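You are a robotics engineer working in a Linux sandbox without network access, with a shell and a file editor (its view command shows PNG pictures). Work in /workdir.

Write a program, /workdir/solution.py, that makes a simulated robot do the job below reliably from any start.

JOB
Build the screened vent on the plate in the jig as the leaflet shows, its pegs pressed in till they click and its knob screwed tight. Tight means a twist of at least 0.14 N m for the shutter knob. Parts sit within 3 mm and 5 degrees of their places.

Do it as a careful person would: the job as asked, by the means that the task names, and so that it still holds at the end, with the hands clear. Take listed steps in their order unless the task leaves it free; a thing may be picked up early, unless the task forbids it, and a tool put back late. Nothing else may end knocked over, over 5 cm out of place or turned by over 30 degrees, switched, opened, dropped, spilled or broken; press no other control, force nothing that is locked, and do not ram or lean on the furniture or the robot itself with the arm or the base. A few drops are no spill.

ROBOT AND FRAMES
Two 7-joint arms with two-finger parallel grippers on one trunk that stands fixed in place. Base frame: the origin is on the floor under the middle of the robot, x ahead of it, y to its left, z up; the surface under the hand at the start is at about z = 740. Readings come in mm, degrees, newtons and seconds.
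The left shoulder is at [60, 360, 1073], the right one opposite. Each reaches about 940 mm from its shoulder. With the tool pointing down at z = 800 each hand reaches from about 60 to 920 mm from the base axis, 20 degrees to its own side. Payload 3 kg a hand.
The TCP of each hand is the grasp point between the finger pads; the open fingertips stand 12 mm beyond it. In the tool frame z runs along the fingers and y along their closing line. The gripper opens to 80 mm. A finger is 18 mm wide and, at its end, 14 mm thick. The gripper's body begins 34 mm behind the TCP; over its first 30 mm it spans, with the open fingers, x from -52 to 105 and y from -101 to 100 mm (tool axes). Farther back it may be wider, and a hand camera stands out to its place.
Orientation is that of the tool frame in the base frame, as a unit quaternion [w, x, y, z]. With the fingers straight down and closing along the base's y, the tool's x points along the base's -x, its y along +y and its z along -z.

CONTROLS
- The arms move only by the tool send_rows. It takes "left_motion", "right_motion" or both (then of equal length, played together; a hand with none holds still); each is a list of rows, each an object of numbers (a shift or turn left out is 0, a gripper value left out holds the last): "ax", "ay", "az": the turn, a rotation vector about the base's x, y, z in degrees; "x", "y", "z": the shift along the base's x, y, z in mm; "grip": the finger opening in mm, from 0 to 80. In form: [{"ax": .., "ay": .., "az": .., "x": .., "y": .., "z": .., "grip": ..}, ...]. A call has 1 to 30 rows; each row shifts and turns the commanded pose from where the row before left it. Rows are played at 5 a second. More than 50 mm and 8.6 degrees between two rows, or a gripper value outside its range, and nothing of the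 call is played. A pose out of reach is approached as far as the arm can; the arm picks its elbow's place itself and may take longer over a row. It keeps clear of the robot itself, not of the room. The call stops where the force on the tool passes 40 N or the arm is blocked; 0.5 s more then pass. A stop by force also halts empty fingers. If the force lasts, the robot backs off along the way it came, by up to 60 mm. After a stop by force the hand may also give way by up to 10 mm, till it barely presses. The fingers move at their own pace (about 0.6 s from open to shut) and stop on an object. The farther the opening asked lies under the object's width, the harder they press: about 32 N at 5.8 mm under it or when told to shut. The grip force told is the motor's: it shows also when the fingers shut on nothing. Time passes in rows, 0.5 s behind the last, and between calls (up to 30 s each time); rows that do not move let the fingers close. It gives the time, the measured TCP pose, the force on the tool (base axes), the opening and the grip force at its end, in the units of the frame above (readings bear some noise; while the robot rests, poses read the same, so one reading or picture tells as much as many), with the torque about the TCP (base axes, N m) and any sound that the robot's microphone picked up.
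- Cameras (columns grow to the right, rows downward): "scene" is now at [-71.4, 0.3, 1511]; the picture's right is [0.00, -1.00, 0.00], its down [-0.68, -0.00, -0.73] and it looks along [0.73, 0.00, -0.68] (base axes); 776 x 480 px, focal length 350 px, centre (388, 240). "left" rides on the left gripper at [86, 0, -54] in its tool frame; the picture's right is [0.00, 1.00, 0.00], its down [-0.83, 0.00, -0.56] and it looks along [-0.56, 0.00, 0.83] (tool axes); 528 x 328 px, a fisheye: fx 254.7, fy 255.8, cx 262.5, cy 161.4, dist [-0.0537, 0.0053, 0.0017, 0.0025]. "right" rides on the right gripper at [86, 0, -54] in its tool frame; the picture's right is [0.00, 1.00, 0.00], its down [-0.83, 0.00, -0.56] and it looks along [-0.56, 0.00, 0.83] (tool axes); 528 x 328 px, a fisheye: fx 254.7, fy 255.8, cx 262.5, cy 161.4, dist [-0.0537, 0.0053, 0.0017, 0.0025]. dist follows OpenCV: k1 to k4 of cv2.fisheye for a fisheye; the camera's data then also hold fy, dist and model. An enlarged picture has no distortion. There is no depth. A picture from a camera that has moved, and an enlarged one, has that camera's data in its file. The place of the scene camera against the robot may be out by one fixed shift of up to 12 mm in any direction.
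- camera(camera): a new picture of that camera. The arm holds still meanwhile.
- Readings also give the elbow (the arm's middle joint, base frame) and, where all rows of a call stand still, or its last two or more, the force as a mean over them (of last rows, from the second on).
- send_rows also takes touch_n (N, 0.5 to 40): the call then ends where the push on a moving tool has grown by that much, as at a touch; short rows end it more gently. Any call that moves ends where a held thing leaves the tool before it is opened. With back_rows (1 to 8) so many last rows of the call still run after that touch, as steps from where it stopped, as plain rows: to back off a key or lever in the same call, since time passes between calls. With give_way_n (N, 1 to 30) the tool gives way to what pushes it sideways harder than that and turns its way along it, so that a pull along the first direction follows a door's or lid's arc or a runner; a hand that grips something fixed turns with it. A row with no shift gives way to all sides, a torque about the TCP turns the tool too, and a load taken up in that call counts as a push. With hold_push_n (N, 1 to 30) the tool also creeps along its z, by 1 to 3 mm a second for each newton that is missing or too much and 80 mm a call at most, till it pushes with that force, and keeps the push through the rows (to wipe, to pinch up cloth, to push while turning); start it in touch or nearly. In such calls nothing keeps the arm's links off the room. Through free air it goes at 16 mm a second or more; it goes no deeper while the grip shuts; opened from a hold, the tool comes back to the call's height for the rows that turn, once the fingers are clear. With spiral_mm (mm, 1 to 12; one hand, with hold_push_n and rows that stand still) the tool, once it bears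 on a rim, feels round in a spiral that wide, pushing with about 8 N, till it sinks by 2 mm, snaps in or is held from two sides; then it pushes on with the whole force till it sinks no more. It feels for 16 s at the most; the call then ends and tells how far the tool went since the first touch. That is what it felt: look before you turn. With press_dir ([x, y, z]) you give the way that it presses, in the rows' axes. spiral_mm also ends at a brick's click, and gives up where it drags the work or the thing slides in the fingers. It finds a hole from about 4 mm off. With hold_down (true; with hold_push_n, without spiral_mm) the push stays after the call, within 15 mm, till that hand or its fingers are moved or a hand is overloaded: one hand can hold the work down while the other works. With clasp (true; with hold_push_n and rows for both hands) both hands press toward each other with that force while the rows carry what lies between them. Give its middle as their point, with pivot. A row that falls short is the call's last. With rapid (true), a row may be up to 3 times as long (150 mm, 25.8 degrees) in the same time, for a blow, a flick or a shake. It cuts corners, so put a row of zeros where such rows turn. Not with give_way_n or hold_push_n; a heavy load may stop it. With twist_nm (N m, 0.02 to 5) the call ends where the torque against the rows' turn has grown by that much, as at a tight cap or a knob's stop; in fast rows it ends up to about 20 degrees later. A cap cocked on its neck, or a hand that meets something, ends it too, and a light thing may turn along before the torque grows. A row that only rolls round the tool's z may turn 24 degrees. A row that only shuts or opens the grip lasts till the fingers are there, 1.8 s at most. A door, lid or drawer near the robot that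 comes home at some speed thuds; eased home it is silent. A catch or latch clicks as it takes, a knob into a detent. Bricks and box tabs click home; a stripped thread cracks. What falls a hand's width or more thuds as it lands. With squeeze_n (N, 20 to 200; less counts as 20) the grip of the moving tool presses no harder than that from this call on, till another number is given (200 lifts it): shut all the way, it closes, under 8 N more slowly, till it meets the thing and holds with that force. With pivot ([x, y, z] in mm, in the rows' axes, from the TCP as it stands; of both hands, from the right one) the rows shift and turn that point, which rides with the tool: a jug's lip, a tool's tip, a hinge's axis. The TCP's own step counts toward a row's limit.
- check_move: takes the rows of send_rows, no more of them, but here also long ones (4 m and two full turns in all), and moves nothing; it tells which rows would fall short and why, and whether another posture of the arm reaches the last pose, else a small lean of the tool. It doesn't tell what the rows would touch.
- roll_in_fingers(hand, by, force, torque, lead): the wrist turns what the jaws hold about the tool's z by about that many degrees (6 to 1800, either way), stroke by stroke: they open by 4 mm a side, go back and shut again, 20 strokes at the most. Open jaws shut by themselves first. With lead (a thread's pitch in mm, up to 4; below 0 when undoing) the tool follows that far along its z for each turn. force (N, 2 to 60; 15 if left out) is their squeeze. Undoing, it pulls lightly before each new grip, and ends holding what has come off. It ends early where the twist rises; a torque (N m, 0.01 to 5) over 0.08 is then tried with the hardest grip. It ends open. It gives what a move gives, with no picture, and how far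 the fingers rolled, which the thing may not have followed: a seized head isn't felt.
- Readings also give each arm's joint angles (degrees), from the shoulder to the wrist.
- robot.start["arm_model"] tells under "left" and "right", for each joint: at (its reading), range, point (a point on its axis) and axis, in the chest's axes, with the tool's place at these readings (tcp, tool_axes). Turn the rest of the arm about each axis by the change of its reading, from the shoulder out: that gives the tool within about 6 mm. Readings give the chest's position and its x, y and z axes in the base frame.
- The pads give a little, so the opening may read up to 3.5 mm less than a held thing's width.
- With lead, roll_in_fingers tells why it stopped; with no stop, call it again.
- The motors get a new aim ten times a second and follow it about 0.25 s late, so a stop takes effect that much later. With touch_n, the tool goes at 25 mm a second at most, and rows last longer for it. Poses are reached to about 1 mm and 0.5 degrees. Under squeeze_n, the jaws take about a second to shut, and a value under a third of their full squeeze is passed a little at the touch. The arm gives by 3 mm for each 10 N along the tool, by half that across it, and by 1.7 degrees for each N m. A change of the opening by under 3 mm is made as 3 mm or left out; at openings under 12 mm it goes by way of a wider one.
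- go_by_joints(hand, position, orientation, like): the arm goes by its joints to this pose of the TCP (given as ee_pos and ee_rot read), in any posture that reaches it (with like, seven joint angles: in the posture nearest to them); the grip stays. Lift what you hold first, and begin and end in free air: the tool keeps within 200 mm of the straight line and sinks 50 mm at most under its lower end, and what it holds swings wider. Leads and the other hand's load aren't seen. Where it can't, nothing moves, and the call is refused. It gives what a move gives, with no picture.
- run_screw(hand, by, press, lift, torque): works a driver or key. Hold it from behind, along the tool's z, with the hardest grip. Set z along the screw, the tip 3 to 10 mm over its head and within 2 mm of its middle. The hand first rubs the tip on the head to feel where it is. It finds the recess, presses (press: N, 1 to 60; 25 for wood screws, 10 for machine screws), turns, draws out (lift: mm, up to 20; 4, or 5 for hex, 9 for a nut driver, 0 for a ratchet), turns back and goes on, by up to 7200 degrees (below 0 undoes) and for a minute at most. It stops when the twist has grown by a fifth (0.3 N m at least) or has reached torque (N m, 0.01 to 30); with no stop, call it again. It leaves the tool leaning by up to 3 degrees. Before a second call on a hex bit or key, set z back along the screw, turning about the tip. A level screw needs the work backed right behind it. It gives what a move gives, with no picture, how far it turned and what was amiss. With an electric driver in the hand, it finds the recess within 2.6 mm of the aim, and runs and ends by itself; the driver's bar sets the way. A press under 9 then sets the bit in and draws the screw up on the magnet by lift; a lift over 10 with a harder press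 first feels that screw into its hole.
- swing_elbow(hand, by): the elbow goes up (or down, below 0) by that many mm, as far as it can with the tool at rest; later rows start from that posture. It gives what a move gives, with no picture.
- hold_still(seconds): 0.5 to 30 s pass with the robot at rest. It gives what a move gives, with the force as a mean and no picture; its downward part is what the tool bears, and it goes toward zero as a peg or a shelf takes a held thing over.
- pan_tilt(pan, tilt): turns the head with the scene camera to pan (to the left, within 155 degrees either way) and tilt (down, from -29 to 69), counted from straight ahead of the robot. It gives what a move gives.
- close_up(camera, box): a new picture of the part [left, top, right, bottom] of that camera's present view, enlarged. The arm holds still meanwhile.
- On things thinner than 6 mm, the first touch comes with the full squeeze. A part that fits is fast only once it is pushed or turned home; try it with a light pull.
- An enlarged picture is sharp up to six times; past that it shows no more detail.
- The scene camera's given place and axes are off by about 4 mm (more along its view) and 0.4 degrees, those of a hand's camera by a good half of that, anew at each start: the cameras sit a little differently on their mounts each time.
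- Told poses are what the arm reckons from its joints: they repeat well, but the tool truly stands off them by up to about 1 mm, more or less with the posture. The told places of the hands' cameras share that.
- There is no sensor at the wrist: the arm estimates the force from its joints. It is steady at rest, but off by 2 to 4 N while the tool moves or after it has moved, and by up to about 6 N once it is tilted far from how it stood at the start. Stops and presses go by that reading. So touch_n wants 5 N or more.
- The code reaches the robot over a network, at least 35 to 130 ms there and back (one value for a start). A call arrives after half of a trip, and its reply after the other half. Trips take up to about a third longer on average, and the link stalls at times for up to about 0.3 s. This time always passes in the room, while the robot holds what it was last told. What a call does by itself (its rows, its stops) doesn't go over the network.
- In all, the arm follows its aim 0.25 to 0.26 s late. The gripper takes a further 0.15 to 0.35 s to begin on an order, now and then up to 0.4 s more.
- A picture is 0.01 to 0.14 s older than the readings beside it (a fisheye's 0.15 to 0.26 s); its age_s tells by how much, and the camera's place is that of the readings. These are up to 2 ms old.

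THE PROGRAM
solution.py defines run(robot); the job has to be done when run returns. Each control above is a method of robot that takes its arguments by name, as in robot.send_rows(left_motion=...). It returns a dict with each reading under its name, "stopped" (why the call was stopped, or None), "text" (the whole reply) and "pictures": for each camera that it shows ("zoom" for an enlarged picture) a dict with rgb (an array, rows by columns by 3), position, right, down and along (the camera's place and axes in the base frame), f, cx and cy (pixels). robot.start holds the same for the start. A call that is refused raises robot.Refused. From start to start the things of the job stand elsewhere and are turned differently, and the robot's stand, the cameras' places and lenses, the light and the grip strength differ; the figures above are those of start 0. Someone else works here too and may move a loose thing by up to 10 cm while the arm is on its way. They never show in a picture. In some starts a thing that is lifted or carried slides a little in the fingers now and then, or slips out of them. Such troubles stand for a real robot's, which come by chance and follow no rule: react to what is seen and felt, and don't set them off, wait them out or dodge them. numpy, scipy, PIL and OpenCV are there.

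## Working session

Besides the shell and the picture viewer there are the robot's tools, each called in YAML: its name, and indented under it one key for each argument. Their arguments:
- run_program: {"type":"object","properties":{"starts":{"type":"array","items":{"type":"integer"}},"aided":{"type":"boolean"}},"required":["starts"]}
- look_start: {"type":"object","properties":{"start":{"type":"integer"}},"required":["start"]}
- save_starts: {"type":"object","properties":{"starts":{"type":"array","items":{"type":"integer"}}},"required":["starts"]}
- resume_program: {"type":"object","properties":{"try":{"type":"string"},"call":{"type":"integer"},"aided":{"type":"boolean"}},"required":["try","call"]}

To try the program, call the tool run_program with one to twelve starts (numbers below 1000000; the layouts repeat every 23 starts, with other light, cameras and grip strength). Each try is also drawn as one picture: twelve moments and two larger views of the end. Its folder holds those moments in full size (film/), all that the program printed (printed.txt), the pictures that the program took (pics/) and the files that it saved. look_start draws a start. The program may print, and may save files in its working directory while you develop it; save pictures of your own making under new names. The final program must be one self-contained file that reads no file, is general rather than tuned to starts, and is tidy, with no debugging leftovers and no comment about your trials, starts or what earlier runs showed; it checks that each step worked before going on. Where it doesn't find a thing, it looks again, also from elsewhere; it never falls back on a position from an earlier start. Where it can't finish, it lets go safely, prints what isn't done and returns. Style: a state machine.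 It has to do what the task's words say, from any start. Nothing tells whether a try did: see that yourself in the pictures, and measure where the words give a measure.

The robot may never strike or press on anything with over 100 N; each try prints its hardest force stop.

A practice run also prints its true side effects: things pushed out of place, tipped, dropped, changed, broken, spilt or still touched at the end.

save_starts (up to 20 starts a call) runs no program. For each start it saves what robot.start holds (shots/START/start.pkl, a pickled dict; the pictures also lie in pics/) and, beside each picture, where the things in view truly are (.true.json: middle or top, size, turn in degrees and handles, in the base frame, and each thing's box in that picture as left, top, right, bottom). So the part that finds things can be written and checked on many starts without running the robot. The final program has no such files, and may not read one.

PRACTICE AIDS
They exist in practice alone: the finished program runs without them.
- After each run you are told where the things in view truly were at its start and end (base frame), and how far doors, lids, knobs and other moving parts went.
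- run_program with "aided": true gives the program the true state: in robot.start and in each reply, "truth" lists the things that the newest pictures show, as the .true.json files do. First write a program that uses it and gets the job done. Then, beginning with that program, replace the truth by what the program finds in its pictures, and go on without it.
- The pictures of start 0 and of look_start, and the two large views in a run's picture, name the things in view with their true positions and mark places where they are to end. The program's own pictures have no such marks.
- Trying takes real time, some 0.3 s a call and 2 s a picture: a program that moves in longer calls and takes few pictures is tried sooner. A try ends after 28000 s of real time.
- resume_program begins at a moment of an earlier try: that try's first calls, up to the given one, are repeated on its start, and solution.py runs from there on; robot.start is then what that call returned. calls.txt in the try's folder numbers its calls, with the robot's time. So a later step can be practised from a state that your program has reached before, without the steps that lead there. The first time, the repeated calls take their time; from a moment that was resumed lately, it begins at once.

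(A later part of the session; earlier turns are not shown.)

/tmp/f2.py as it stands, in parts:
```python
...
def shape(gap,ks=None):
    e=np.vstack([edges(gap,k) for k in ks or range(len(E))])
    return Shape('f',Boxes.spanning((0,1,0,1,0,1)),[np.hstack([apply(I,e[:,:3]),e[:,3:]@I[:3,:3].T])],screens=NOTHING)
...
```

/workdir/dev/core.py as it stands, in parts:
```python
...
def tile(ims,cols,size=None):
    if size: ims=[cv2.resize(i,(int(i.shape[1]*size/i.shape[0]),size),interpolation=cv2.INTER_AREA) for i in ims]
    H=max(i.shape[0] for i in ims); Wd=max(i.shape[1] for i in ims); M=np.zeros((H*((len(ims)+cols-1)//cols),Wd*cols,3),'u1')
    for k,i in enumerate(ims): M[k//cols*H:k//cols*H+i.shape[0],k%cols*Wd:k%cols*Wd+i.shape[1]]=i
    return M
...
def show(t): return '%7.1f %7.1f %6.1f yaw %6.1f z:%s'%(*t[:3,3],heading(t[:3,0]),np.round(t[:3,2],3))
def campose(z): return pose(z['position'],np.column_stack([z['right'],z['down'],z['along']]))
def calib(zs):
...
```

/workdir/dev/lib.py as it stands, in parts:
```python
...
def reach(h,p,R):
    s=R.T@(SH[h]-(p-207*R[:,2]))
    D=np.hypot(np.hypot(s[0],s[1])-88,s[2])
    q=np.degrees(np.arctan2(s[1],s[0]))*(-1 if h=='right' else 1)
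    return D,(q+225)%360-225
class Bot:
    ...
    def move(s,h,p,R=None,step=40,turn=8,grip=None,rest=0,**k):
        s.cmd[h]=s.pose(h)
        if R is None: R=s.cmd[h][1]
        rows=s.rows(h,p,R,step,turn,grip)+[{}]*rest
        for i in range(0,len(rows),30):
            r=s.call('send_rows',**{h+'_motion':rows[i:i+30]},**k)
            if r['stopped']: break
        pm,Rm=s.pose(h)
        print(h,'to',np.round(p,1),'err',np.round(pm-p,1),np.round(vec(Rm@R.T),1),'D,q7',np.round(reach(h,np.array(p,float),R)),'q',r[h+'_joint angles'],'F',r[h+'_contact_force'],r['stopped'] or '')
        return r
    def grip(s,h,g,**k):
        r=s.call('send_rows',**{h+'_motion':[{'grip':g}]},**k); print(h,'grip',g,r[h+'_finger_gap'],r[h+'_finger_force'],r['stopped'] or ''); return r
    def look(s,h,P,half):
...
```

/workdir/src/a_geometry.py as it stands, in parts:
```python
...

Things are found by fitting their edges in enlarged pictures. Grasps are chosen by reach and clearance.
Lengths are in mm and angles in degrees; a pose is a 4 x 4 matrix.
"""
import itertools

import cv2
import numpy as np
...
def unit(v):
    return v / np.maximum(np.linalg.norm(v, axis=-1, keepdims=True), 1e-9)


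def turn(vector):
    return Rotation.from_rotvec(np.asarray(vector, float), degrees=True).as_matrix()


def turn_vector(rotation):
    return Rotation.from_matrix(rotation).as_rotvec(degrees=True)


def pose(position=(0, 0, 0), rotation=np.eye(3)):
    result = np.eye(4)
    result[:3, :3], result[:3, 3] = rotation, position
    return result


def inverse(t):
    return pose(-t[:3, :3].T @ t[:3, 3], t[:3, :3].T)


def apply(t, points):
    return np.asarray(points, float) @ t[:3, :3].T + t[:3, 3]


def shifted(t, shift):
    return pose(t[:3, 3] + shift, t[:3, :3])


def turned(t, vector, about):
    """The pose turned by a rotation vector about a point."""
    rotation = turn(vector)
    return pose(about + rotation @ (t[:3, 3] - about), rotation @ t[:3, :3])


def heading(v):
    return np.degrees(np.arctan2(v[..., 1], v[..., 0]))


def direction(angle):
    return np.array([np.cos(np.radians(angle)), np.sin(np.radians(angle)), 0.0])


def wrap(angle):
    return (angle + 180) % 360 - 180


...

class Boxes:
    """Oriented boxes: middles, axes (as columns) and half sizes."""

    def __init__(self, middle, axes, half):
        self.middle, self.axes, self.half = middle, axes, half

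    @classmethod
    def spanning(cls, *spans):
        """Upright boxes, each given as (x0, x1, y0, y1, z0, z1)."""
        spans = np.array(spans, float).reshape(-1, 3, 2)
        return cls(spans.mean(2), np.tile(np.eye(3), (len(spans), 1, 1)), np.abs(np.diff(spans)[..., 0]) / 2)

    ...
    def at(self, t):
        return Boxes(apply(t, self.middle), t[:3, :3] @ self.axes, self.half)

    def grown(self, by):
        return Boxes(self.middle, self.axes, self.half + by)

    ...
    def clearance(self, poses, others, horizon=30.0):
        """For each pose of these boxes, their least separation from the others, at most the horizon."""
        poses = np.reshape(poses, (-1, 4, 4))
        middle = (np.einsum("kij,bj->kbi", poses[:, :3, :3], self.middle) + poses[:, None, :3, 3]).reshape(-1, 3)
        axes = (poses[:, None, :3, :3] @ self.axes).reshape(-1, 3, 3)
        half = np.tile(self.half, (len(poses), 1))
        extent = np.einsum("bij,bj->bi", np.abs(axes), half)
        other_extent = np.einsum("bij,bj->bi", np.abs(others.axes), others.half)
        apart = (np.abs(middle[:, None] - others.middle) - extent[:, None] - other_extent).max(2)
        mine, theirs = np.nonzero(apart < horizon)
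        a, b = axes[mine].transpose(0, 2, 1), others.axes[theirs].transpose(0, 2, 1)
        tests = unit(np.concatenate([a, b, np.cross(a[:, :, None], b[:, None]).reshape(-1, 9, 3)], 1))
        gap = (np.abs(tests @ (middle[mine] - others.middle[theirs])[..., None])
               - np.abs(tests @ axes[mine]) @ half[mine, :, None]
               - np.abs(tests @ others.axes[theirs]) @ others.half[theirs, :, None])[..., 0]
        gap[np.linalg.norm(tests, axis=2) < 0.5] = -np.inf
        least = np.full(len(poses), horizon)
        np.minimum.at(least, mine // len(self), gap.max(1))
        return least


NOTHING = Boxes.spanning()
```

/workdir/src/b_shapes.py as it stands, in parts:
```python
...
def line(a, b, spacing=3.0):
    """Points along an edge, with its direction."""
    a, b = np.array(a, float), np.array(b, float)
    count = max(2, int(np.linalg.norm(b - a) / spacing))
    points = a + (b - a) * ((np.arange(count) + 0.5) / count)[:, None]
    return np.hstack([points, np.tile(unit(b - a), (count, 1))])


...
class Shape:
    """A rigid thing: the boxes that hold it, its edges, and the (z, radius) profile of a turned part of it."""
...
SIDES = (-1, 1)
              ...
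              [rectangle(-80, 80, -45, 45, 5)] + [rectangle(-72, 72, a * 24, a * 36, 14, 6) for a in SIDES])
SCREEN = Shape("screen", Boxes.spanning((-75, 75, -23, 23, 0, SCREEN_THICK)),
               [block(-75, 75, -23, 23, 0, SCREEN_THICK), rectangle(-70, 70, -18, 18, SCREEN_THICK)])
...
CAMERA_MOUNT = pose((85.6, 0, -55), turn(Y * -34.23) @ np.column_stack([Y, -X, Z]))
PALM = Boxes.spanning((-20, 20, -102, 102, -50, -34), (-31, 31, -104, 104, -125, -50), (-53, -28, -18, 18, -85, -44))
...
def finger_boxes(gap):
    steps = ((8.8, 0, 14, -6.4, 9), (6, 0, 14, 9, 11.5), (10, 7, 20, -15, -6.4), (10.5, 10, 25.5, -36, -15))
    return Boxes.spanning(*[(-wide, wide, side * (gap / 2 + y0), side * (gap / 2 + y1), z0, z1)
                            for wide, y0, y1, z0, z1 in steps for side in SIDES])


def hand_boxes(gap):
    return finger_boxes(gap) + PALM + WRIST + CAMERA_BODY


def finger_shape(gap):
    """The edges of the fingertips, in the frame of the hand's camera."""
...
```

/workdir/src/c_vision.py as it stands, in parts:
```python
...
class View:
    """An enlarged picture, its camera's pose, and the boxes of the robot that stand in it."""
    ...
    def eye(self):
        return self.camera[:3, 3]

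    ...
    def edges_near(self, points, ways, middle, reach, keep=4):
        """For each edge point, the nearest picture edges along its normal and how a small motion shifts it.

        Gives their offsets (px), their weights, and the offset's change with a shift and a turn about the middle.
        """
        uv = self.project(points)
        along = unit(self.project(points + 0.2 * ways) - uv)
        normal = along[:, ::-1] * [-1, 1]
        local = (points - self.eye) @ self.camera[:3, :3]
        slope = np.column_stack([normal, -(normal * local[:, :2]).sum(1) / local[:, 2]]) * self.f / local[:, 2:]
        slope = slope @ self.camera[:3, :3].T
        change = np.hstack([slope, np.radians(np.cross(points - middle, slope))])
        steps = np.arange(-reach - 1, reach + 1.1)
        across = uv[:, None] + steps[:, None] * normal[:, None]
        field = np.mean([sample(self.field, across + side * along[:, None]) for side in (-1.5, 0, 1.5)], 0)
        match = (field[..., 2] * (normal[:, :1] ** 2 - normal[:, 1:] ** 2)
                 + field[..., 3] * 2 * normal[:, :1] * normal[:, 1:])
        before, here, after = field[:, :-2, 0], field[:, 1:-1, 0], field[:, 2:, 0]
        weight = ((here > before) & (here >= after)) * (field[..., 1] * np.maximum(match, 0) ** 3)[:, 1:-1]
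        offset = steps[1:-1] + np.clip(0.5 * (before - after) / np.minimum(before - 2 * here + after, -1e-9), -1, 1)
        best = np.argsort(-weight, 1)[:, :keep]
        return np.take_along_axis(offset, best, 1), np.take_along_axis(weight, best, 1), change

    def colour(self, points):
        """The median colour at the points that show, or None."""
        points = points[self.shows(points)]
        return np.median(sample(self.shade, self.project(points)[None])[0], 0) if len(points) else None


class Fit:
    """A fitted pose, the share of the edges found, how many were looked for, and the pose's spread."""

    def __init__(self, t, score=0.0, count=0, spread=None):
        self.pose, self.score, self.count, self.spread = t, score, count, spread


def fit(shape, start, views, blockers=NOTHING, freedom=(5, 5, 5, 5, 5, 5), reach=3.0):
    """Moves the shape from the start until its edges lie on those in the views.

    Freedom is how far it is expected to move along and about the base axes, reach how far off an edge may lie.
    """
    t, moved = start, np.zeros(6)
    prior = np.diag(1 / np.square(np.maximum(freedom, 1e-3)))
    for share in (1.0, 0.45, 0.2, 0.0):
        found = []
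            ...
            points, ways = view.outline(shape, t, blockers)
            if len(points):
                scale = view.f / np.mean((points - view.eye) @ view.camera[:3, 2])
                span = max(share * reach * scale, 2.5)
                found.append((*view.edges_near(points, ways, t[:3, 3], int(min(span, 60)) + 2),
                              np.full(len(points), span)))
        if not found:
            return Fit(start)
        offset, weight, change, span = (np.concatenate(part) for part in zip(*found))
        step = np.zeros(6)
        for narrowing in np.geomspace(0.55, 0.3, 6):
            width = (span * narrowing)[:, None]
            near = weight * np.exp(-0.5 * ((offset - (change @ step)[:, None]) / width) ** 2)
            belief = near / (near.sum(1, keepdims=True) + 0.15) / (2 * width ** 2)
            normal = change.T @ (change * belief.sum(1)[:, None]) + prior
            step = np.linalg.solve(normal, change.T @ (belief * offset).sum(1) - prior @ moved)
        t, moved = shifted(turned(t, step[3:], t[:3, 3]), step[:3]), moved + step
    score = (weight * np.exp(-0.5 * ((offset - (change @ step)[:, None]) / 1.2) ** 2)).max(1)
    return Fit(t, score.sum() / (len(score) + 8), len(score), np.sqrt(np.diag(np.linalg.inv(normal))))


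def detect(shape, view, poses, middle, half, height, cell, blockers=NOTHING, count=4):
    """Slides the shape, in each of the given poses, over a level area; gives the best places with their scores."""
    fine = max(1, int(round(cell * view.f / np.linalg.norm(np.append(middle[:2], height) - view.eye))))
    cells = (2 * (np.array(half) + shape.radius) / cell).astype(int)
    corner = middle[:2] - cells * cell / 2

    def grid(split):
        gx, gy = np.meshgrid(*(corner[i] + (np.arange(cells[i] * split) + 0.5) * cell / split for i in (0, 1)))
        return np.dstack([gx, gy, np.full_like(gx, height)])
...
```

View /tmp/a.png

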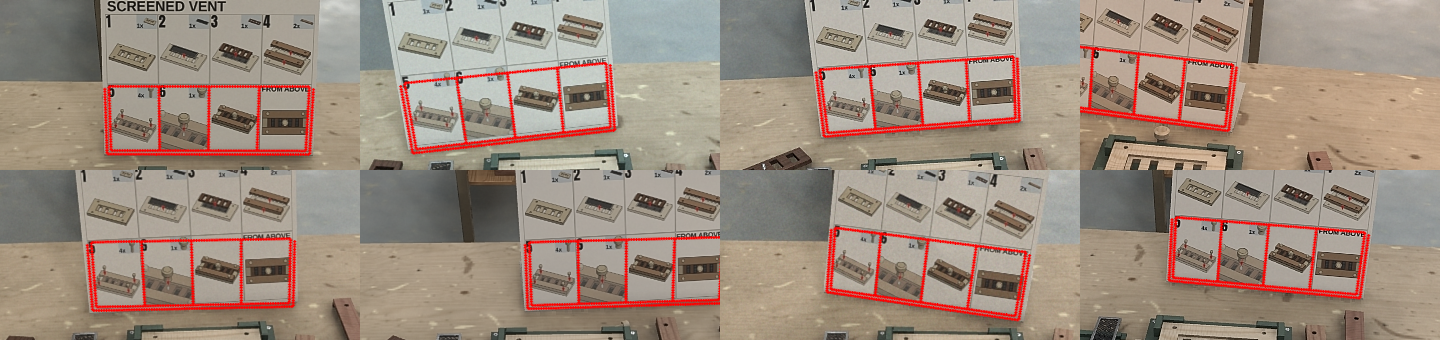

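```bash
cd /workdir
python - <<'E'
s=open('src/c_vision.py').read()
s=s.replace("return np.take_along_axis(offset, best, 1), np.take_along_axis(weight, best, 1), change","return np.take_along_axis(offset, best, 1), np.take_along_axis(weight, best, 1), change, normal")
s=s.replace("Gives their offsets (px), their weights, and the offset's change with a shift and a turn about the middle.","Gives their offsets (px), their weights, the offset's change with a shift and a turn about the middle,\n        and the normals.")
s=s.replace("offset, weight, change, span = (np","offset, weight, change, normals, span = (np")
old=s[s.index("    score = (weight * np.exp"):s.index("def detect")]
s=s.replace(old,'''    hit = (weight * np.exp(-0.5 * ((offset - (change @ step)[:, None]) / 1.2) ** 2)).max(1)
    share = np.linalg.det(normals.T * hit @ normals) / np.linalg.det(normals.T @ normals + 3 * np.eye(2))
    return Fit(t, np.sqrt(max(share, 0)), len(hit))


''')
old=s[s.index("class Fit"):s.index("def fit(")]
s=s.replace(old,'''class Fit(NamedTuple):
    """A fitted pose, the share of the edges found (over all their directions), and how many points showed."""
    pose: np.ndarray
    score: float = 0.0
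    count: int = 0


''')
s=s.replace("            normal = change.T @ (change * belief.sum(1)[:, None]) + prior\n            step = np.linalg.solve(normal, ","            stiffness = change.T @ (change * belief.sum(1)[:, None]) + prior\n            step = np.linalg.solve(stiffness, ")
old=s[s.index("\n    def colour"):s.index("\n\nclass Fit")]
s=s.replace(old,'')
open('src/c_vision.py','w').write(s)
s=open('src/a_geometry.py').read()
s=s.replace("import itertools\n","import itertools\nfrom typing import NamedTuple\n")
s=s.replace('''def heading(v):''','''def raised(poses, by):
    return pose(Z * by) @ poses


def dot(a, b):
    return np.sum(a * b, -1, keepdims=True)


def heading(v):''')
s=s.replace('''class Boxes:''','''def between(a, b, shares, spin=0):
    """Poses on the way from a to b: a turn about the vertical (spin adds whole turns) and a tilt, side by side."""
    x, y, z, w = Rotation.from_matrix(b[:3, :3] @ a[:3, :3].T).as_quat()
    yaw = wrap(2 * np.degrees(np.arctan2(z, w))) + 360 * spin
    tilt = turn_vector(turn(-Z * yaw) @ b[:3, :3] @ a[:3, :3].T)
    shares = np.reshape(shares, (-1, 1))
    poses = np.tile(np.eye(4), (len(shares), 1, 1))
    poses[:, :3, :3] = turn(shares * Z * yaw) @ turn(shares * tilt) @ a[:3, :3]
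    poses[:, :3, 3] = a[:3, 3] + shares * (b[:3, 3] - a[:3, 3])
    return poses


def steps(poses):
    """The shifts and rotation vectors from each pose to the next."""
    poses = np.asarray(poses)
    return np.diff(poses[:, :3, 3], axis=0), turn_vector(poses[1:, :3, :3] @ poses[:-1, :3, :3].transpose(0, 2, 1))


def apart(a, b):
    """Distance and angle between two poses."""
    return tuple(float(np.linalg.norm(step)) for step in steps([a, b]))


class Boxes:''')
s=s.replace("apart = (np.abs(middle","rough = (np.abs(middle").replace("np.nonzero(apart < horizon)","np.nonzero(rough < horizon)")
open('src/a_geometry.py','w').write(s)
s=open('src/b_shapes.py').read()
s=s.replace('''SCREEN = Shape(''','''LEAFLET_LEAN = pose(rotation=turn(Y * 26))
LEAFLET = Shape("leaflet", Boxes.spanning((-8, 8, -212, 212, 0, 300)).at(LEAFLET_LEAN),
                [line(*apply(LEAFLET_LEAN, [(0, y0, z0), (0, y1, z1)]), 5) for y0, z0, y1, z1 in
                 [(-202, 0, 202, 0), (-194, 7, 194, 7), (-194, 136, 194, 136)]
                 + [(y, 7, y, 136) for y in (-202, -194, -97, 0, 97, 194, 202)]], screens=NOTHING)
SCREEN = Shape(''')
open('src/b_shapes.py','w').write(s)
E
cat > src/d_arms.py <<'E'

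# ---------------------------------------------------------------- arms


class Trouble(Exception):
    """A step that did not work."""


SHOULDER = np.array([60, 360, 1073.0])
UPPER_ARM, FOREARM, FOREARM_KINK, WRIST_BACK, WRIST_ASIDE = 326.6, 392.8, 12.1, 207.0, 88.0
LONGEST_STRETCH = 714.0
DOWN = np.diag([-1.0, 1.0, -1.0])
PICTURE_SIZES = {"scene": (776, 480), "left": (528, 328), "right": (528, 328)}


def leaning(yaw, lean=0.0, toward=0.0):
    """A tool that points down, turned by the yaw, with its tip then leaned toward a heading."""
    return turn(np.cross(direction(toward), Z) * lean) @ turn(Z * yaw) @ DOWN


def camera_pose(picture):
    axes = np.column_stack([picture["right"], picture["down"], picture["along"]])
    return pose(picture["position"], Rotation.from_matrix(axes).as_matrix())


class Link:
    """The robot, with its newest readings."""

    def __init__(self, robot):
        self.robot, self.readings = robot, robot.start

    def call(self, control, **arguments):
        try:
            self.readings = getattr(self.robot, control)(**arguments)
        except self.robot.Refused as refusal:
            raise Trouble(f"{control} was refused: {refusal}") from refusal
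        return self.readings

    def zoom(self, name, camera, points):
        """An enlarged picture that takes in the points, from the camera at the given pose."""
        lens, size = self.robot.start["pictures"][name], np.array(PICTURE_SIZES[name])
        local = apply(inverse(camera), points)
        if "dist" in lens:
            angle = np.arctan2(np.hypot(local[:, :1], local[:, 1:2]), local[:, 2:])
            uv = unit(local[:, :2]) * angle * (1 + lens["dist"][0] * angle ** 2 + lens["dist"][1] * angle ** 4)
        else:
            uv = local[:, :2] / np.maximum(local[:, 2:], 1)
        uv = uv * lens["f"] + [lens["cx"], lens["cy"]]
        box = np.concatenate([np.clip(uv.min(0), 0, size - 40), np.clip(uv.max(0), 40, size)])
        try:
            return self.robot.close_up(camera=name, box=[int(edge) for edge in box])["pictures"]["zoom"]
        except self.robot.Refused as refusal:
            raise Trouble(f"no picture: {refusal}") from refusal


class Hand:
    """One arm with its gripper and camera."""

    def __init__(self, link, side):
        self.link, self.side, self.sign = link, side, 1 if side == "left" else -1
        self.shoulder = SHOULDER * [1, self.sign, 1]
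        self.home = pose((380, 540 * self.sign, 980), DOWN)
        self.aim = self.tool
        self.camera_error = np.eye(4)
        self.part, self.grasp = None, None

    def reading(self, name):
        return np.array(self.link.readings[f"{self.side}_{name}"], float)

    @property
    def tool(self):
        return pose(self.reading("ee_pos"), Rotation.from_quat(np.roll(self.reading("ee_rot"), -1)).as_matrix())

    @property
    def gap(self):
        return float(self.reading("finger_gap"))

    @property
    def load(self):
        """The boxes of what the hand holds, in the tool frame."""
        return self.part.shape.boxes.at(inverse(self.grasp)) if self.part else NOTHING

    def outward(self, point):
        return heading(point - self.shoulder)

    def posture(self, tools):
        """With the elbow up: shoulder-to-wrist distance, the wrist's bend, its sideways part, and its roll."""
        tools = np.reshape(tools, (-1, 4, 4))
        along = tools[:, :3, 2]
        flange = tools[:, :3, 3] - WRIST_BACK * along - self.shoulder
        out = unit(flange * [1, 1, 0])
        ahead = unit(out - (along - Z) * dot(out, along) / np.maximum(1 - along[:, 2:], 1e-3))
        across, offset = np.cross(along, ahead), ahead
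        for _ in range(3):
            wrist = flange - WRIST_ASIDE * offset
            stretch = np.linalg.norm(wrist, axis=1, keepdims=True)
            line_of_arm = wrist / stretch
            cosine = (FOREARM ** 2 + stretch ** 2 - UPPER_ARM ** 2) / (2 * FOREARM * stretch)
            dip = np.arccos(np.clip(cosine, -1, 1)) + np.radians(FOREARM_KINK)
            forearm = line_of_arm * np.cos(dip) - unit(Z - line_of_arm * line_of_arm[:, 2:]) * np.sin(dip)
            bend, aside = dot(forearm, ahead), dot(forearm, across)
            offset = unit(ahead * (np.maximum(bend, 0) + 0.15) + across * aside)
        roll = self.sign * heading(np.einsum("kji,kj->ki", tools[:, :3, :3], -offset))
        return stretch[:, 0], bend[:, 0], aside[:, 0], wrap(roll + 45) - 45

    def strain(self, tools):
        """How awkward each pose is for the arm: 0 is easy, infinite is out of reach."""
        stretch, bend, aside, roll = self.posture(tools)
        possible = ((stretch < LONGEST_STRETCH) & (stretch > 250) & (np.abs(roll + 45) < 152)
                    & ((bend > 0) | ((bend > -0.36) & (np.abs(aside) < 0.15)) | (np.abs(aside) > -2.5 * bend)))
        cost = (np.maximum(stretch - 700, 0) / 10) ** 2 + (np.maximum(np.abs(roll + 45) - 130, 0) / 20) ** 2
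        return np.where(possible, cost + 4 * np.maximum(-bend, 0), np.inf)

    def play(self, rows, **options):
        """Sends rows; gives the reason if they were stopped."""
        for first in range(0, len(rows), 30):
            reply = self.link.call("send_rows", **{f"{self.side}_motion": rows[first:first + 30]}, **options)
            if reply["stopped"]:
                self.aim = self.tool
                return reply["stopped"]
        return None

    def follow(self, path, pace=30.0, turn_pace=7.5, rest=0, **options):
        """Moves through closely spaced poses, easing in and out; the paces are per row."""
        path = np.array([self.aim, *path])
        shifts, turns = (np.linalg.norm(step, axis=1) for step in steps(path))
        clock = np.append(0, np.cumsum(np.maximum(shifts / pace, turns / turn_pace) + 1e-9))
        count = int(np.ceil(clock[-1])) + 2
        speeds = np.minimum(np.minimum(np.arange(count), np.arange(count)[::-1]) * 0.4 + 0.3, 1)
        places = np.interp(np.cumsum(speeds) / speeds.sum() * clock[-1], clock, np.arange(len(path)))
        firsts = np.minimum(places.astype(int), len(path) - 2)
        poses = [between(path[i], path[i + 1], place - i)[0] for i, place in zip(firsts, places)]
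        rows = [dict(zip(("x", "y", "z", "ax", "ay", "az"), map(float, step)))
                for step in np.hstack(steps([self.aim, *poses]))]
        self.aim = path[-1]
        return self.play(rows + [{}] * rest, **options)

    def move(self, target, pace=30.0, **options):
        return self.follow([target], pace, **options)

    def grip(self, opening, **options):
        return self.play([{"grip": float(np.clip(opening, 0, 80))}], **options)

    def look(self, points):
        """An enlarged view of the points."""
        picture = self.link.zoom(self.side, self.tool @ CAMERA_MOUNT @ self.camera_error, points)
        told = camera_pose(picture)
        tool = told @ inverse(CAMERA_MOUNT)
        return View(picture, told @ self.camera_error, (finger_boxes(self.gap).grown(0.7) + PALM).at(tool), tool)

    def calibrate(self):
        """Finds how the camera sits on its mount from where it sees the fingertips."""
        self.camera_error = np.eye(4)
        fingers, freedom = finger_shape(self.gap), (3, 3, 4, 0.25, 0.25, 0.25)
        corners = [Boxes.spanning((-11, 11, side * (self.gap / 2 - 4), side * (self.gap / 2 + 20), -10, 14)).corners()
                   for side in SIDES]
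        pictures = [self.link.zoom(self.side, CAMERA_MOUNT, box[0]) for box in corners]
        views = [View(picture, np.eye(4)) for picture in pictures]
        best = best_of(fit(fingers, pose(guess), views, freedom=freedom, reach=1.5)
                       for guess in itertools.product((-3, 0, 3), (-3, 0, 3), (-5, 0, 5)))
        best = fit(fingers, best.pose, views, freedom=freedom, reach=0.8)
        if best.score > 0.45:
            self.camera_error = inverse(best.pose)
        return best.score > 0.45
E
cat >> src/c_vision.py <<'E'


def best_of(fits):
    return max(fits, key=lambda found: found.score)
E
cat > solution.py <<'E'
import sys,contextlib; sys.path.insert(0,'/workdir/dev')
from core import *
def run(robot):
  with contextlib.redirect_stdout(open('log.txt','w')):
    L=Link(robot); H={s:Hand(L,s) for s in ('left','right')}
    def go(h,t,**k):
        r=h.follow(between(h.aim,t,np.linspace(0,1,12)),**k); sh,tu=steps([t,h.tool]); p=h.posture(t)
        return 'err %s %s'%(sh[0].round(1),tu[0].round(2))+(' '+r if r else '')
    for h in H.values(): go(h,h.home); print(h.calibrate(),h.camera_error[:3,3])
    h=H['right']
    for P,R in [((767,-115,900),leaning(200,54,20)),((700,-115,860),leaning(200,54,20)),((700,-115,860),leaning(245,54,65)),((700,-115,860),leaning(155,54,-25)),((853,5,870),leaning(205,54,25)),((853,5,870),leaning(225,50,45)),((450,-100,860),leaning(20,30,200)),((450,100,860),leaning(90,30,270))]:
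        t=pose(P,R)
        if P[0]==450 and P[1]<0:
            for a in (160,90): go(h,pose((600,-200,950),leaning(a)))
        print(P,go(h,t),'model',np.round(np.ravel(h.posture(t)),2),h.strain(t).round(1),'q',h.reading('joint angles'),h.reading('elbow'))
    go(h,pose((600,-200,950),leaning(90)))
    rng=np.random.default_rng(0)
    for name,T in (('bar',pose((810,-70,850),leaning(270,15,90))),('peg',pose((800,-100,860),leaning(200,54,20)))):
      go(h,pose((600,-200,950),leaning(180))); go(h,T)
      for mode in ('direct','up','swing'):
        for k in range(3):
            t=shifted(turned(T,Z*rng.normal()*.5,T[:3,3]),rng.normal(size=3)*1.5); aim=t; out=[]
            for it in range(4):
                if mode=='direct': h.move(aim,rest=1)
                elif mode=='up': h.follow([raised(aim,12),aim],pace=4,rest=1)
                else: h.follow([shifted(turned(aim,np.array([1.5,1.5,2.5]),aim[:3,3]),[-6,-6,12]),aim],pace=4,turn_pace=1.5,rest=1)
                sh,tu=steps([t,h.tool]); out.append('%s%s'%(sh[0].round(1),tu[0].round(1)))
                aim=t@inverse(h.tool)@aim
            print(name,mode,' '.join(out))
    print(robot.start['arm_model']['right'])
E
python /tmp/s2.py | grep -v leaf
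```

```text
   peg 0.43/0.51* 0.42/0.49* 0.45/0.40* 0.32/0.37 0.27/0.32 0.30/0.24 0.26/0.25* 0.27/0.22 3.3
   knob 0.31/0.44* 0.34/0.39* 0.23/0.26 4.8
   peg 0.43/0.46* 0.40/0.37* 0.24/0.46* 0.30/0.34* 0.35/0.28* 0.30/0.26* 0.24/0.28 0.24/0.25 3.2
   knob 0.24/0.53* 0.16/0.29* 0.11/0.11 4.7
   peg 0.46/0.43* 0.32/0.42* 0.23/0.47* 0.17/0.28 0.19/0.18 0.19/0.17* 0.17/0.18 0.25/0.12 3.4
   knob 0.22/0.41* 0.11/0.24 0.13/0.14 4.7
   peg 0.49/0.40* 0.44/0.42* 0.24/0.42* 0.32/0.27* 0.30/0.24* 0.26/0.24 0.32/0.19* 0.22/0.24* 3.3
   knob 0.27/0.47* 0.21/0.24 0.27/0.17 4.6
   peg 0.46/0.36* 0.40/0.33* 0.33/0.37* 0.35/0.33* 0.30/0.22 0.19/0.23 0.26/0.15 0.23/0.16 3.3
   knob 0.37/0.48* 0.18/0.17 0.19/0.15 4.7
   peg 0.51/0.57* 0.46/0.47* 0.45/0.31* 0.27/0.27* 0.29/0.21* 0.26/0.22 0.24/0.19 0.28/0.13 3.3
   knob 0.33/0.51* 0.23/0.28* 0.18/0.12 4.8
   peg 0.47/0.57* 0.36/0.42* 0.28/0.33* 0.37/0.23* 0.26/0.22 0.19/0.22 0.20/0.21 0.23/0.14 3.3
   knob 0.32/0.40* 0.14/0.21* 0.14/0.15 4.7
   peg 0.47/0.51* 0.42/0.40* 0.40/0.34* 0.50/0.26* 0.27/0.41* 0.30/0.23* 0.23/0.22 0.21/0.19 3.0
   knob 0.27/0.35* 0.28/0.16 0.22/0.10 4.2
```

run_program:
  starts: [0]

```text
start 0: the program ran to its end; ended at 635 s after 204 calls; force stops 4, the hardest at 52 N; side effects: none; picture: runs/010_start0/film.png
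truly, at the start (base frame, mm): insect screen middle [810.0, 188.0, 756.0], turned 0.0 degrees; slotted shutter middle [726.0, 310.0, 759.0], turned 122.0 degrees; rebated guide middle [778.0, -210.0, 749.0], turned -4.0 degrees; rebated guide middle [844.0, -379.0, 749.0], turned 128.0 degrees; headed peg middle [572.0, -110.0, 747.0], turned -136.0 degrees; headed peg middle [591.0, -180.0, 747.0], turned -86.0 degrees; headed peg middle [593.0, 170.0, 747.0], turned -179.0 degrees; headed peg middle [700.0, -29.0, 747.0], turned -73.0 degrees; shutter knob middle [657.0, -303.0, 758.0], turned -9.0 degrees; vent plate middle [810.0, -30.0, 760.0], turned -90.0 degrees
truly, at the end (base frame, mm): insect screen middle [810.0, 188.0, 756.0], turned 0.0 degrees; slotted shutter middle [726.0, 310.0, 759.0], turned 122.0 degrees; rebated guide middle [778.0, -210.0, 749.0], turned -4.0 degrees; rebated guide middle [844.0, -379.0, 749.0], turned 128.0 degrees; headed peg middle [572.0, -110.0, 747.0], turned -136.0 degrees; headed peg middle [591.0, -180.0, 747.0], turned -86.0 degrees; headed peg middle [593.0, 170.0, 747.0], turned -179.0 degrees; headed peg middle [700.0, -29.0, 747.0], turned -73.0 degrees; shutter knob middle [657.0, -303.0, 758.0], turned -9.0 degrees; vent plate middle [810.0, -30.0, 760.0], turned -90.0 degrees; leaflet middle [1054.0, -42.0, 873.0], turned -90.0 degrees
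```

```bash
cd /workdir && cut -c1-260 runs/010_start0/log.txt; grep -n -i "stop" runs/010_start0/calls.txt | cut -c1-200 | head
```

```text
True [1.2231475  1.81579724 2.99811568]
True [ 1.62965718 -1.60678035  1.34148389]
(767, -115, 900) err [-0.3  0.1  0.4] [-0.1  -0.03 -0.01] model [ 543.09   -0.43    0.01 -186.13] [inf] q [ 31.   42.1 -10.1  86.6 152.7   2.4  34.7] [ 301.  -232.1 1253.1]
(700, -115, 860) err [-0.3  0.1  0.6] [-0.1  -0.03 -0.01] model [ 493.67   -0.6    -0.01 -173.19] [inf] q [ 53.2  40.7 -31.4 104.4 159.9  15.1  40.3] [ 250.  -178.1 1267.1]
(700, -115, 860) err [-0.6  0.6  0.2] [-0.2  -0.17 -0.31] model [534.17   0.1    0.61  56.27] [0.] q [ 36.   36.9 -22.6 108.7 104.3  47.3  49.8] [ 281.  -237.9 1280.1]
(700, -115, 860) err [-1.1  0.4  0.4] [0.14 0.26 0.15] model [535.48   0.13  -0.62 -56.14] [0.] q [ 63.7  67.7 -43.1  73.2 156.3 -31.2  94.1] [ 250.  -101.9 1136.9]
(853, 5, 870) err [-31.7 -25.   -2.1] [  0.04  -0.21 -10.56] model [ 671.33   -0.15    0.   -181.83] [0.7] q [ 26.6  74.5  15.   35.7 120.7 -25.3  54. ] [ 342.  -195.1 1081.1]
(853, 5, 870) err [-34.3 -24.2  -0.6] [  0.76  -1.59 -16.99] model [678.26   0.1    0.25 111.12] [inf] q [ 10.7  81.7  59.9  33.1 102.5 -31.3  21.8] [ 360.1 -231.  1077.8]
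(450, -100, 860) err [281.4  15.9  30.7] [-12.88   5.11 164.44] model [493.49   0.92   0.06   8.11] [0.] q [ 37.9  55.2 -13.9  62.4 161.9 -32.4  39.3] [ 313.  -188.1 1187. ]
(450, 100, 860) err [280.7 -96.1  29.7] [-10.04  -5.33 125.22] model [606.52   0.96  -0.13 -27.8 ] [0.] q [ 24.3  60.7  11.8  49.5 163.2 -33.    0.7] [ 340.  -214.9 1157. ]
bar direct [-22.8 -43.4  78.7][ 29.4 -10.7 -53.8] [-23.7 -43.7  78.2][ 29.3 -10.5 -53.3] [-23.5 -43.8  78.6][ 29.5 -10.5 -53.4] [-24.1 -44.8  79.3][ 29.5 -10.4 -52.9]
bar direct [-26.6 -45.7  80.6][ 29.4 -10.4 -52. ] [-26.7 -45.6  80.6][ 29.5 -10.3 -52.1] [-27.3 -47.   81.6][ 29.5 -10.3 -52.1] [-27.3 -47.5  81.7][ 29.5 -10.2 -51.6]
bar direct [-26.  -44.5  84.3][ 29.5 -10.2 -51.5] [-27.2 -44.7  84.7][ 29.5 -10.2 -51.5] [-27.2 -44.6  85.6][ 29.4 -10.6 -51. ] [-27.3 -45.7  86.3][ 29.4 -10.5 -50.6]
bar up [-47.7 -43.7 110.5][ 29.7 -13.5 -39.1] [-49.1 -44.5 109.4][ 29.3 -13.5 -38.1] [-52.1 -47.9 109.7][ 28.8 -13.4 -37.1] [-54.  -50.6 111. ][ 28.6 -13.8 -36.4]
bar up [-77.7  42.5 297.9][  67.1  -13.1 -121.4] [-27.3  24.2 244.6][ 49.1   1.8 -93.6] [-26.5  26.9 230. ][ 48.8   2.1 -90.9] [-38.4  21.  177.5][ 43.1  -0.9 -62.3]
bar up [-231.7  -17.2  477. ][ 48.9 -13.8 -58.8] [-197.6  -56.8  390. ][ 42.3 -13.7 -46.3] [-193.2  -68.9  378.8][ 41.2 -14.6 -44.5] [-130.4 -179.2  301.3][ 32.3 -27.6 -27.5]
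bar swing [-231.  -135.5  395. ][ 31.3 -35.4 -15.9] [-281.1 -198.8   48.7][  7.6 -12.3  -4.7] [-244.  -166.1   30. ][ 6.  -9.9 -3. ] [-234.9 -156.2   24.5][ 5.6 -9.8 -2.9]
bar swing [-375.1 -246.5  423.2][ 33.8 -46.6 -22.3] [-494.7 -288.1  -99.4][ 5.6 -6.2 -0.6] [-493.9 -286.9  -98.7][ 5.6 -5.7 -0.8] [-481.3 -281.6  -98.8][ 5.3 -6.4 -0.6]
bar swing [-265.6 -154.7  -45.1][ 3.1 -3.5  0.3] [-255.8 -148.   -40. ][ 3.2 -4.5  0.2] [-246.1 -141.9  -37. ][ 3.2 -5.6 -0.2] [-236.7 -135.3  -36.7][ 2.8 -6.5 -0.2]
peg direct [-489.1 -260.1   -2.9][-33.6  20.9  40.6] [-157.7 -390.4  151.3][-8.6  8.  12.1] [  10.6 -152.7  110.1][ 0.1 -0.1  0.4] [ 1.5 -5.  -2.8][-0.1  0.   0.1]
peg direct [-575.6 -187.2  -61.2][-37.3  28.6  47.9] [-559.1 -203.3  -51.4][-35.   27.6  46.2] [-558.8 -204.4  -51.5][-35.1  27.6  46.2] [-560.1 -204.4  -51.4][-35.1  27.6  46.2]
peg direct [-533.5  301.2    1. ][21.8 28.1 -8.9] [-188.8  191.9  247.7][ 6.3  7.8 -2.7] [ -6.7  48.  124.9][ 0.1 -0.   0.3] [-2.4 -3.1  0.4][ 0.1 -0.1 -0.2]
peg up [-581.9  298.2  -75.3][ 22.2  33.2 -10. ] [-257.2  221.8  270.7][ 7.2  7.9 -1.9] [-23.5  58.3 133.4][-0.1  0.1 -0.5] [ 3.9  6.4 -0.8][-0.1  0.1  0. ]
peg up [-373.   176.2  -90. ][11.9 20.7 -5.2] [139.8 -34.2 162.8][-5.8 -9.3  2.1] [ 10.  -16.1 -38.8][ 0.2 -0.2  0.3] [ 0.5 -1.2 -0.4][ 0.2  0.1 -0.1]
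peg up [-180.    72.7  -85.8][ 6.4 11.6 -2.9] [-19.8  23.2  40.1][-0.  -0.2 -0.3] [0.9 1.7 0.1][-0.1 -0.1 -0.2] [ 0.6 -0.2 -0.3][-0.   0.3  0.2]
peg swing [-181.2   77.5  -89. ][ 6.6 11.4 -3.6] [-20.8  22.5  42.2][-0.3 -0.  -0. ] [ 0.2 -0.8  0.7][ 0.2  0.2 -0.2] [-0.2  0.9  0. ][-0.2  0.   0. ]
peg swing [-185.5   77.   -90.7][ 6.1 11.9 -3.8] [-21.7  21.9  43.5][ 0.3 -0.1 -0.1] [-0.3  0.9  0.7][ 0.  -0.   0.4] [-0.2 -1.3 -0.5][ 0.1  0.1 -0.3]
peg swing [-188.3   74.4  -90.2][ 6.4 11.9 -4.2] [-16.5  23.4  46.3][-0.3 -0.1  0.2] [-0.1 -1.6  0.1][ 0.1 -0.1  0.4] [-1.  -1.5  0.5][ 0.  -0.1 -0. ]
{'at': [5.26, 1.13, 2.46, 127.41, -0.07, 51.46, 7.75], 'range': [[-164.0, 164.0], [-99.0, 99.0], [-164.0, 164.0], [6.0, 174.0], [-164.0, 164.0], [-33.0, 179.0], [-209.0, 119.0]], 'point': [[60.0, -360.0, 0.0], [60.0, -360.0, 0.0], [66.2, -359.4, 315.9], [147.9
```

```bash
cd /workdir
python - <<'E'
s=open('src/d_arms.py').read()
s=s.replace('''    def grip(self, opening''','''    def route(self, target, obstacles):
        """The lowest and straightest way to the target that keeps within reach and clear of the obstacles."""
        boxes, shares, ways = hand_boxes(self.gap) + self.load, np.linspace(0, 1, 31), []
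        for rise, pull, spin in itertools.product((0, 20, 45, 80, 130), (0, 60, 150), (0, -1, 1)):
            across = between(raised(self.aim, rise), raised(target, rise), shares, spin)
            inward = unit((self.shoulder - across[:, :3, 3]) * [1, 1, 0])
            across[:, :3, 3] += inward * pull * np.sin(np.pi * shares)[:, None]
            if np.abs(np.diff(self.posture(across)[3])).max() > 150:
                continue
            faults = (np.isinf(self.strain(across[1:-1])).sum()
                      + 3 * (12 - boxes.clearance(across, obstacles, 12).min()))
            ways.append((faults, [*across, target]))
            if not faults:
                break
        faults, way = min(ways, key=lambda entry: entry[0], default=(np.inf, None))
        if faults > 30:
            raise Trouble("there is no free way")
        return way

    def travel(self, target, obstacles):
        stopped = self.follow(self.route(target, obstacles), 22 if self.part else 45, rest=1)
        distance, angle = apart(self.tool, target)
        if stopped or distance > 5 or angle > 3:
            self.aim = self.tool
            raise Trouble(stopped or f"the {self.side} hand fell short by {distance:.0f} mm")

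    def grip(self, opening''')
open('src/d_arms.py','w').write(s)
E
cat > solution.py <<'E'
import sys,contextlib; sys.path.insert(0,'/workdir/dev')
from core import *
def run(robot):
  with contextlib.redirect_stdout(open('log.txt','w')):
    L=Link(robot); H={s:Hand(L,s) for s in ('left','right')}
    O=Boxes.spanning((300,1300,-900,900,700,790))+LEAFLET.boxes.at(pose((960,-38,740)))
    def go(h,t):
        h.travel(t,O); sh,tu=steps([t,h.tool]); return 'err %s %s'%(sh[0].round(1),tu[0].round(2))
    for h in H.values(): go(h,h.home)
    h=H['right']; like=robot.start['right_joint angles']
    for P,R in [((853,5,860),leaning(205,54,25)),((853,-115,860),leaning(197,54,17)),((767,-115,860),leaning(199,54,19)),((710,-115,860),leaning(200,54,20)),((710,-115,860),leaning(155,54,-25)),((767,-115,860),leaning(179,54,-1)),((450,-100,860),leaning(20,30,200)),((450,100,860),leaning(90,30,270))]:
        t=pose(P,R)
        try: print(P,go(h,t),'model',np.round(np.ravel(h.posture(t)),2),h.strain(t).round(1),'q',h.reading('joint angles'),h.reading('elbow'))
        except Trouble as e:
            print(P,e,h.reading('joint angles')); L.call('go_by_joints',hand='right',position=[500,-300,1000],orientation=[0,0,1,0],like=like); h.aim=h.tool
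    rng=np.random.default_rng(0)
    for name,T in (('bar',pose((810,-70,850),leaning(180+90,15,90))),('peg',pose((820,-100,860),leaning(200,54,20)))):
      if name=='bar': T=pose((810,-70,850),leaning(90,15,90))
      go(h,T); print(name,h.reading('joint angles'))
      for mode in ('direct','up','swing'):
        for k in range(3):
            t=shifted(turned(T,Z*rng.normal()*.5,T[:3,3]),rng.normal(size=3)*1.5); aim=t; out=[]
            for it in range(4):
                if mode=='direct': h.move(aim,rest=1)
                elif mode=='up': h.follow([raised(aim,12),aim],pace=4,rest=1)
                else: h.follow([shifted(turned(aim,np.array([1.5,1.5,2.5]),aim[:3,3]),[-6,-6,12]),aim],pace=4,turn_pace=1.5,rest=1)
                sh,tu=steps([t,h.tool]); out.append('%s%s'%(sh[0].round(1),tu[0].round(1)))
                assert apart(t,h.tool)[0]<8
                aim=t@inverse(h.tool)@aim
            print(name,mode,' '.join(out))
E
```

```text
(no output)
```

run_program:
  starts: [0]

```text
start 0: the program ran to its end; ended at 203 s after 85 calls; force stops 0; side effects: none; picture: runs/011_start0/film.png
truly, at the start (base frame, mm): insect screen middle [810.0, 188.0, 756.0], turned 0.0 degrees; slotted shutter middle [726.0, 310.0, 759.0], turned 122.0 degrees; rebated guide middle [778.0, -210.0, 749.0], turned -4.0 degrees; rebated guide middle [844.0, -379.0, 749.0], turned 128.0 degrees; headed peg middle [572.0, -110.0, 747.0], turned -136.0 degrees; headed peg middle [591.0, -180.0, 747.0], turned -86.0 degrees; headed peg middle [593.0, 170.0, 747.0], turned -179.0 degrees; headed peg middle [700.0, -29.0, 747.0], turned -73.0 degrees; shutter knob middle [657.0, -303.0, 758.0], turned -9.0 degrees; vent plate middle [810.0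, -30.0, 760.0], turned -90.0 degrees
truly, at the end (base frame, mm): insect screen middle [810.0, 188.0, 756.0], turned 0.0 degrees; slotted shutter middle [726.0, 310.0, 759.0], turned 122.0 degrees; rebated guide middle [778.0, -210.0, 749.0], turned -4.0 degrees; rebated guide middle [844.0, -379.0, 749.0], turned 128.0 degrees; headed peg middle [572.0, -110.0, 747.0], turned -136.0 degrees; headed peg middle [591.0, -180.0, 747.0], turned -86.0 degrees; headed peg middle [593.0, 170.0, 747.0], turned -179.0 degrees; headed peg middle [700.0, -29.0, 747.0], turned -73.0 degrees; shutter knob middle [657.0, -303.0, 758.0], turned -9.0 degrees; vent plate middle [810.0, -30.0, 760.0], turned -90.0 degrees; leaflet middle [1054.0, -42.0, 873.0], turned -90.0 degrees
```

```bash
cd /workdir && cut -c1-260 runs/011_start0/log.txt | sed 's/  */ /g'
```

```text
(853, 5, 860) err [-0.6 0. 0.9] [ 0.08 -0.06 -0.21] model [ 673.68 -0.15 0. -181.84] [0.7] q [ 11.1 70.2 13.8 57.1 -74.7 0.5 -120.9] [ 375. -277.9 1105. ]
(853, -115, 860) err [0. 0. 1.3] [-0.13 -0.03 0.23] model [ 632.05 -0.29 -0. -178.87] [1.2] q [ 12.5 62.3 -4.1 60.9 -110.2 -8. -70.7] [ 372. -297. 1147.1]
(767, -115, 860) err [-0.2 0. 1.3] [ 0.01 -0.01 -0.01] model [ 553.46 -0.48 -0. -179.21] [inf] q [ -7.9 49.2 27.3 89. -146.5 10. -54.2] [ 349.8 -362. 1223.9]
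(710, -115, 860) err [-0.9 0.1 0.6] [-0.32 0.08 -0.12] model [ 502.48 -0.58 -0.01 -175.33] [inf] q [ -11.8 42. 31.9 103.1 -154.1 15.9 -46. ] [ 326.9 -370.8 1261.3]
(710, -115, 860) err [-0.3 0.1 1.4] [-0.01 0.03 0.1 ] model [543.13 0.13 -0.62 -57.22] [0.] q [ 15. 36.7 12.4 106. -98.1 44.1 -50.4] [ 299.9 -276.9 1277.8]
(767, -115, 860) err [-0.5 -0.5 1.2] [0.06 0.1 0.13] model [568.15 -0.24 -0.31 -90.5 ] [inf] q [ 8.3 43. 11.2 94.7 -120.9 21.7 -53. ] [ 329. -304.1 1249.1]
(450, -100, 860) err [-0.7 0. 1.2] [-0.03 0.01 -0.07] model [493.49 0.92 0.06 8.11] [0.] q [ 9.5 23.2 22.7 120.8 -2.5 67.2 14.6] [ 245.9 -296.1 1334.1]
(450, 100, 860) err [-0.3 0.2 1.3] [-0.1 0.17 -0.3 ] model [606.52 0.96 -0.13 -27.8 ] [0.] q [ 31. 43.4 29.8 90.3 -35.3 81.9 -16.3] [ 269.2 -186. 1254. ]
bar [ 0.7 67.8 34.5 53.6 -19.8 60.3 -66.1]
bar direct [-0.4 -0.1 1.1][-0. 0.2 -0.2] [ 0.6 -0.2 0.1][-0.1 0.2 0.3] [-0.4 0.2 0. ][ 0.2 -0.4 -0.1] [-0.6 0.3 -0.4][ 0.2 0.3 -0.1]
bar direct [ 0.1 -0.4 1.1][0.2 0.1 0.2] [-0. 0. 0.2][-0.3 0.2 -0.3] [-0.1 -0.1 0.2][ 0.2 -0.4 0.2] [ 0.2 0.5 -0.2][-0. 0.2 -0.2]
bar direct [0.4 0. 1.4][-0. 0.2 -0.1] [-0.4 0.1 0. ][-0.1 -0.3 -0.2] [-0.3 0.2 0.1][-0. 0.2 0.4] [ 0.6 -1.1 -0.2][ 0.4 0.2 -0.1]
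bar up [0. 0.3 1.1][-0.1 0.2 0.2] [-0.4 -0.6 -0.1][-0.1 -0.4 -0.2] [0.5 0.5 0.5][ 0.4 0.2 -0.3] [-0.3 -0.3 -0.1][-0.1 0.1 0.1]
bar up [-0.3 -0.2 1.5][-0.1 0.2 -0.3] [ 0.2 -0.2 -0.4][-0.1 0.3 0.2] [0.4 0.6 0.2][ 0.4 -0.4 0.1] [-0. 0.6 0.3][-0.1 0.1 0.2]
bar up [0.1 0.3 1.5][-0.1 0.1 -0. ] [0.3 0.2 0.2][-0.1 0.1 -0. ] [-0.1 0.1 -0.3][ 0.2 -0.2 0. ] [-0. -0.1 -0.3][ 0.2 -0.2 0. ]
bar swing [0.3 0. 1.6][0.3 0.1 0.2] [-0.7 0.5 -0.9][-0.2 0.1 -0. ] [ 0.5 -1. 1. ][ 0.1 -0.1 0.2] [ 0.6 0.3 -0.1][-0. -0. -0.5]
bar swing [-0.4 -0.1 0.8][ 0.3 -0. 0.2] [ 0.8 -0.4 0.7][-0. 0.2 -0.1] [-0.2 0.2 -0.5][-0. 0. 0.1] [-0. -0.3 0.9][ 0.2 -0.4 -0.1]
bar swing [ 0.3 -0. 1.3][ 0. -0.1 0.2] [0.4 0.2 0.1][ 0.3 0.2 -0.3] [-0. -0.4 0.7][-0.3 -0.1 0.4] [-0.3 0.4 -0. ][-0.1 -0.1 -0.1]
peg [ -2.5 58.2 21.8 73. -128.1 3.6 -73.1]
peg direct [0.6 0.2 1.3][-0.3 -0.2 0.3] [0.6 0.3 0.3][ 0.2 0.4 -0.3] [ 0.1 0.3 -0.4][ 0.1 -0.1 0.2] [-0. -0.9 -0.4][ 0.1 -0.1 0.2]
peg direct [1.1 0.4 0.6][ 0.1 -0. -0.1] [-0.4 -0.3 0.1][-0.4 -0.1 -0.1] [0. 0.3 0.4][ 0.1 -0. -0.1] [0. 0.3 0.4][ 0.1 -0. -0.1]
peg direct [0.9 0.2 1.6][0.1 0. 0.2] [ 0.4 -0.4 -0.5][-0.2 0.1 -0.2] [-0.4 0.3 0.4][-0.2 0.1 -0.2] [-0. 0. -0.2][0.3 0.1 0.3]
peg up [0.7 0.1 0.7][-0.2 0.1 0.1] [-0.3 0.1 0.7][-0.2 0.1 0.1] [-0.1 0.4 -0.6][ 0.4 -0.4 0.1] [ 0.3 -0.3 0.6][-0.2 0.1 0.1]
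peg up [1.1 0.3 1.3][-0.1 0.1 -0. ] [-0.4 0. 0.4][-0.1 0.1 -0. ] [ 0.2 -0.3 -0.4][-0.1 -0.4 -0.1] [ 0.2 0. -0.4][ 0.4 0.2 -0.1]
peg up [0.9 0.3 1.2][-0.1 0.1 -0.3] [-0.1 -0.2 -0.6][-0.1 -0.2 0.4] [-0.2 -0. 0.3][ 0. 0.1 -0. ] [ 0.3 0.3 -0.2][ 0. 0.1 -0. ]
peg swing [ 0.3 -0. 0.6][0. 0.1 0.2] [ 0.3 -0.3 -0.2][-0. -0.1 -0.2] [-0.3 0.7 0.2][ 0. -0. 0.3] [ 0.3 -0.6 -0.3][-0.3 0.1 -0.3]
peg swing [ 0.3 -0.5 0.8][-0.1 -0. 0.2] [0.6 0.2 0.6][ 0.1 0.3 -0.2] [-0.7 -0.1 0. ][ 0.1 -0.1 0.2] [ 0.3 -0.3 -0.1][0. 0.1 0. ]
peg swing [ 0.3 -0.7 1.3][-0. -0. 0.1] [ 0. 0.6 -0.1][ 0. -0. -0.] [ 0.1 -0.3 0.1][0.3 0.2 0.1] [0.1 0.6 0.3][-0.6 0. -0.3]
```

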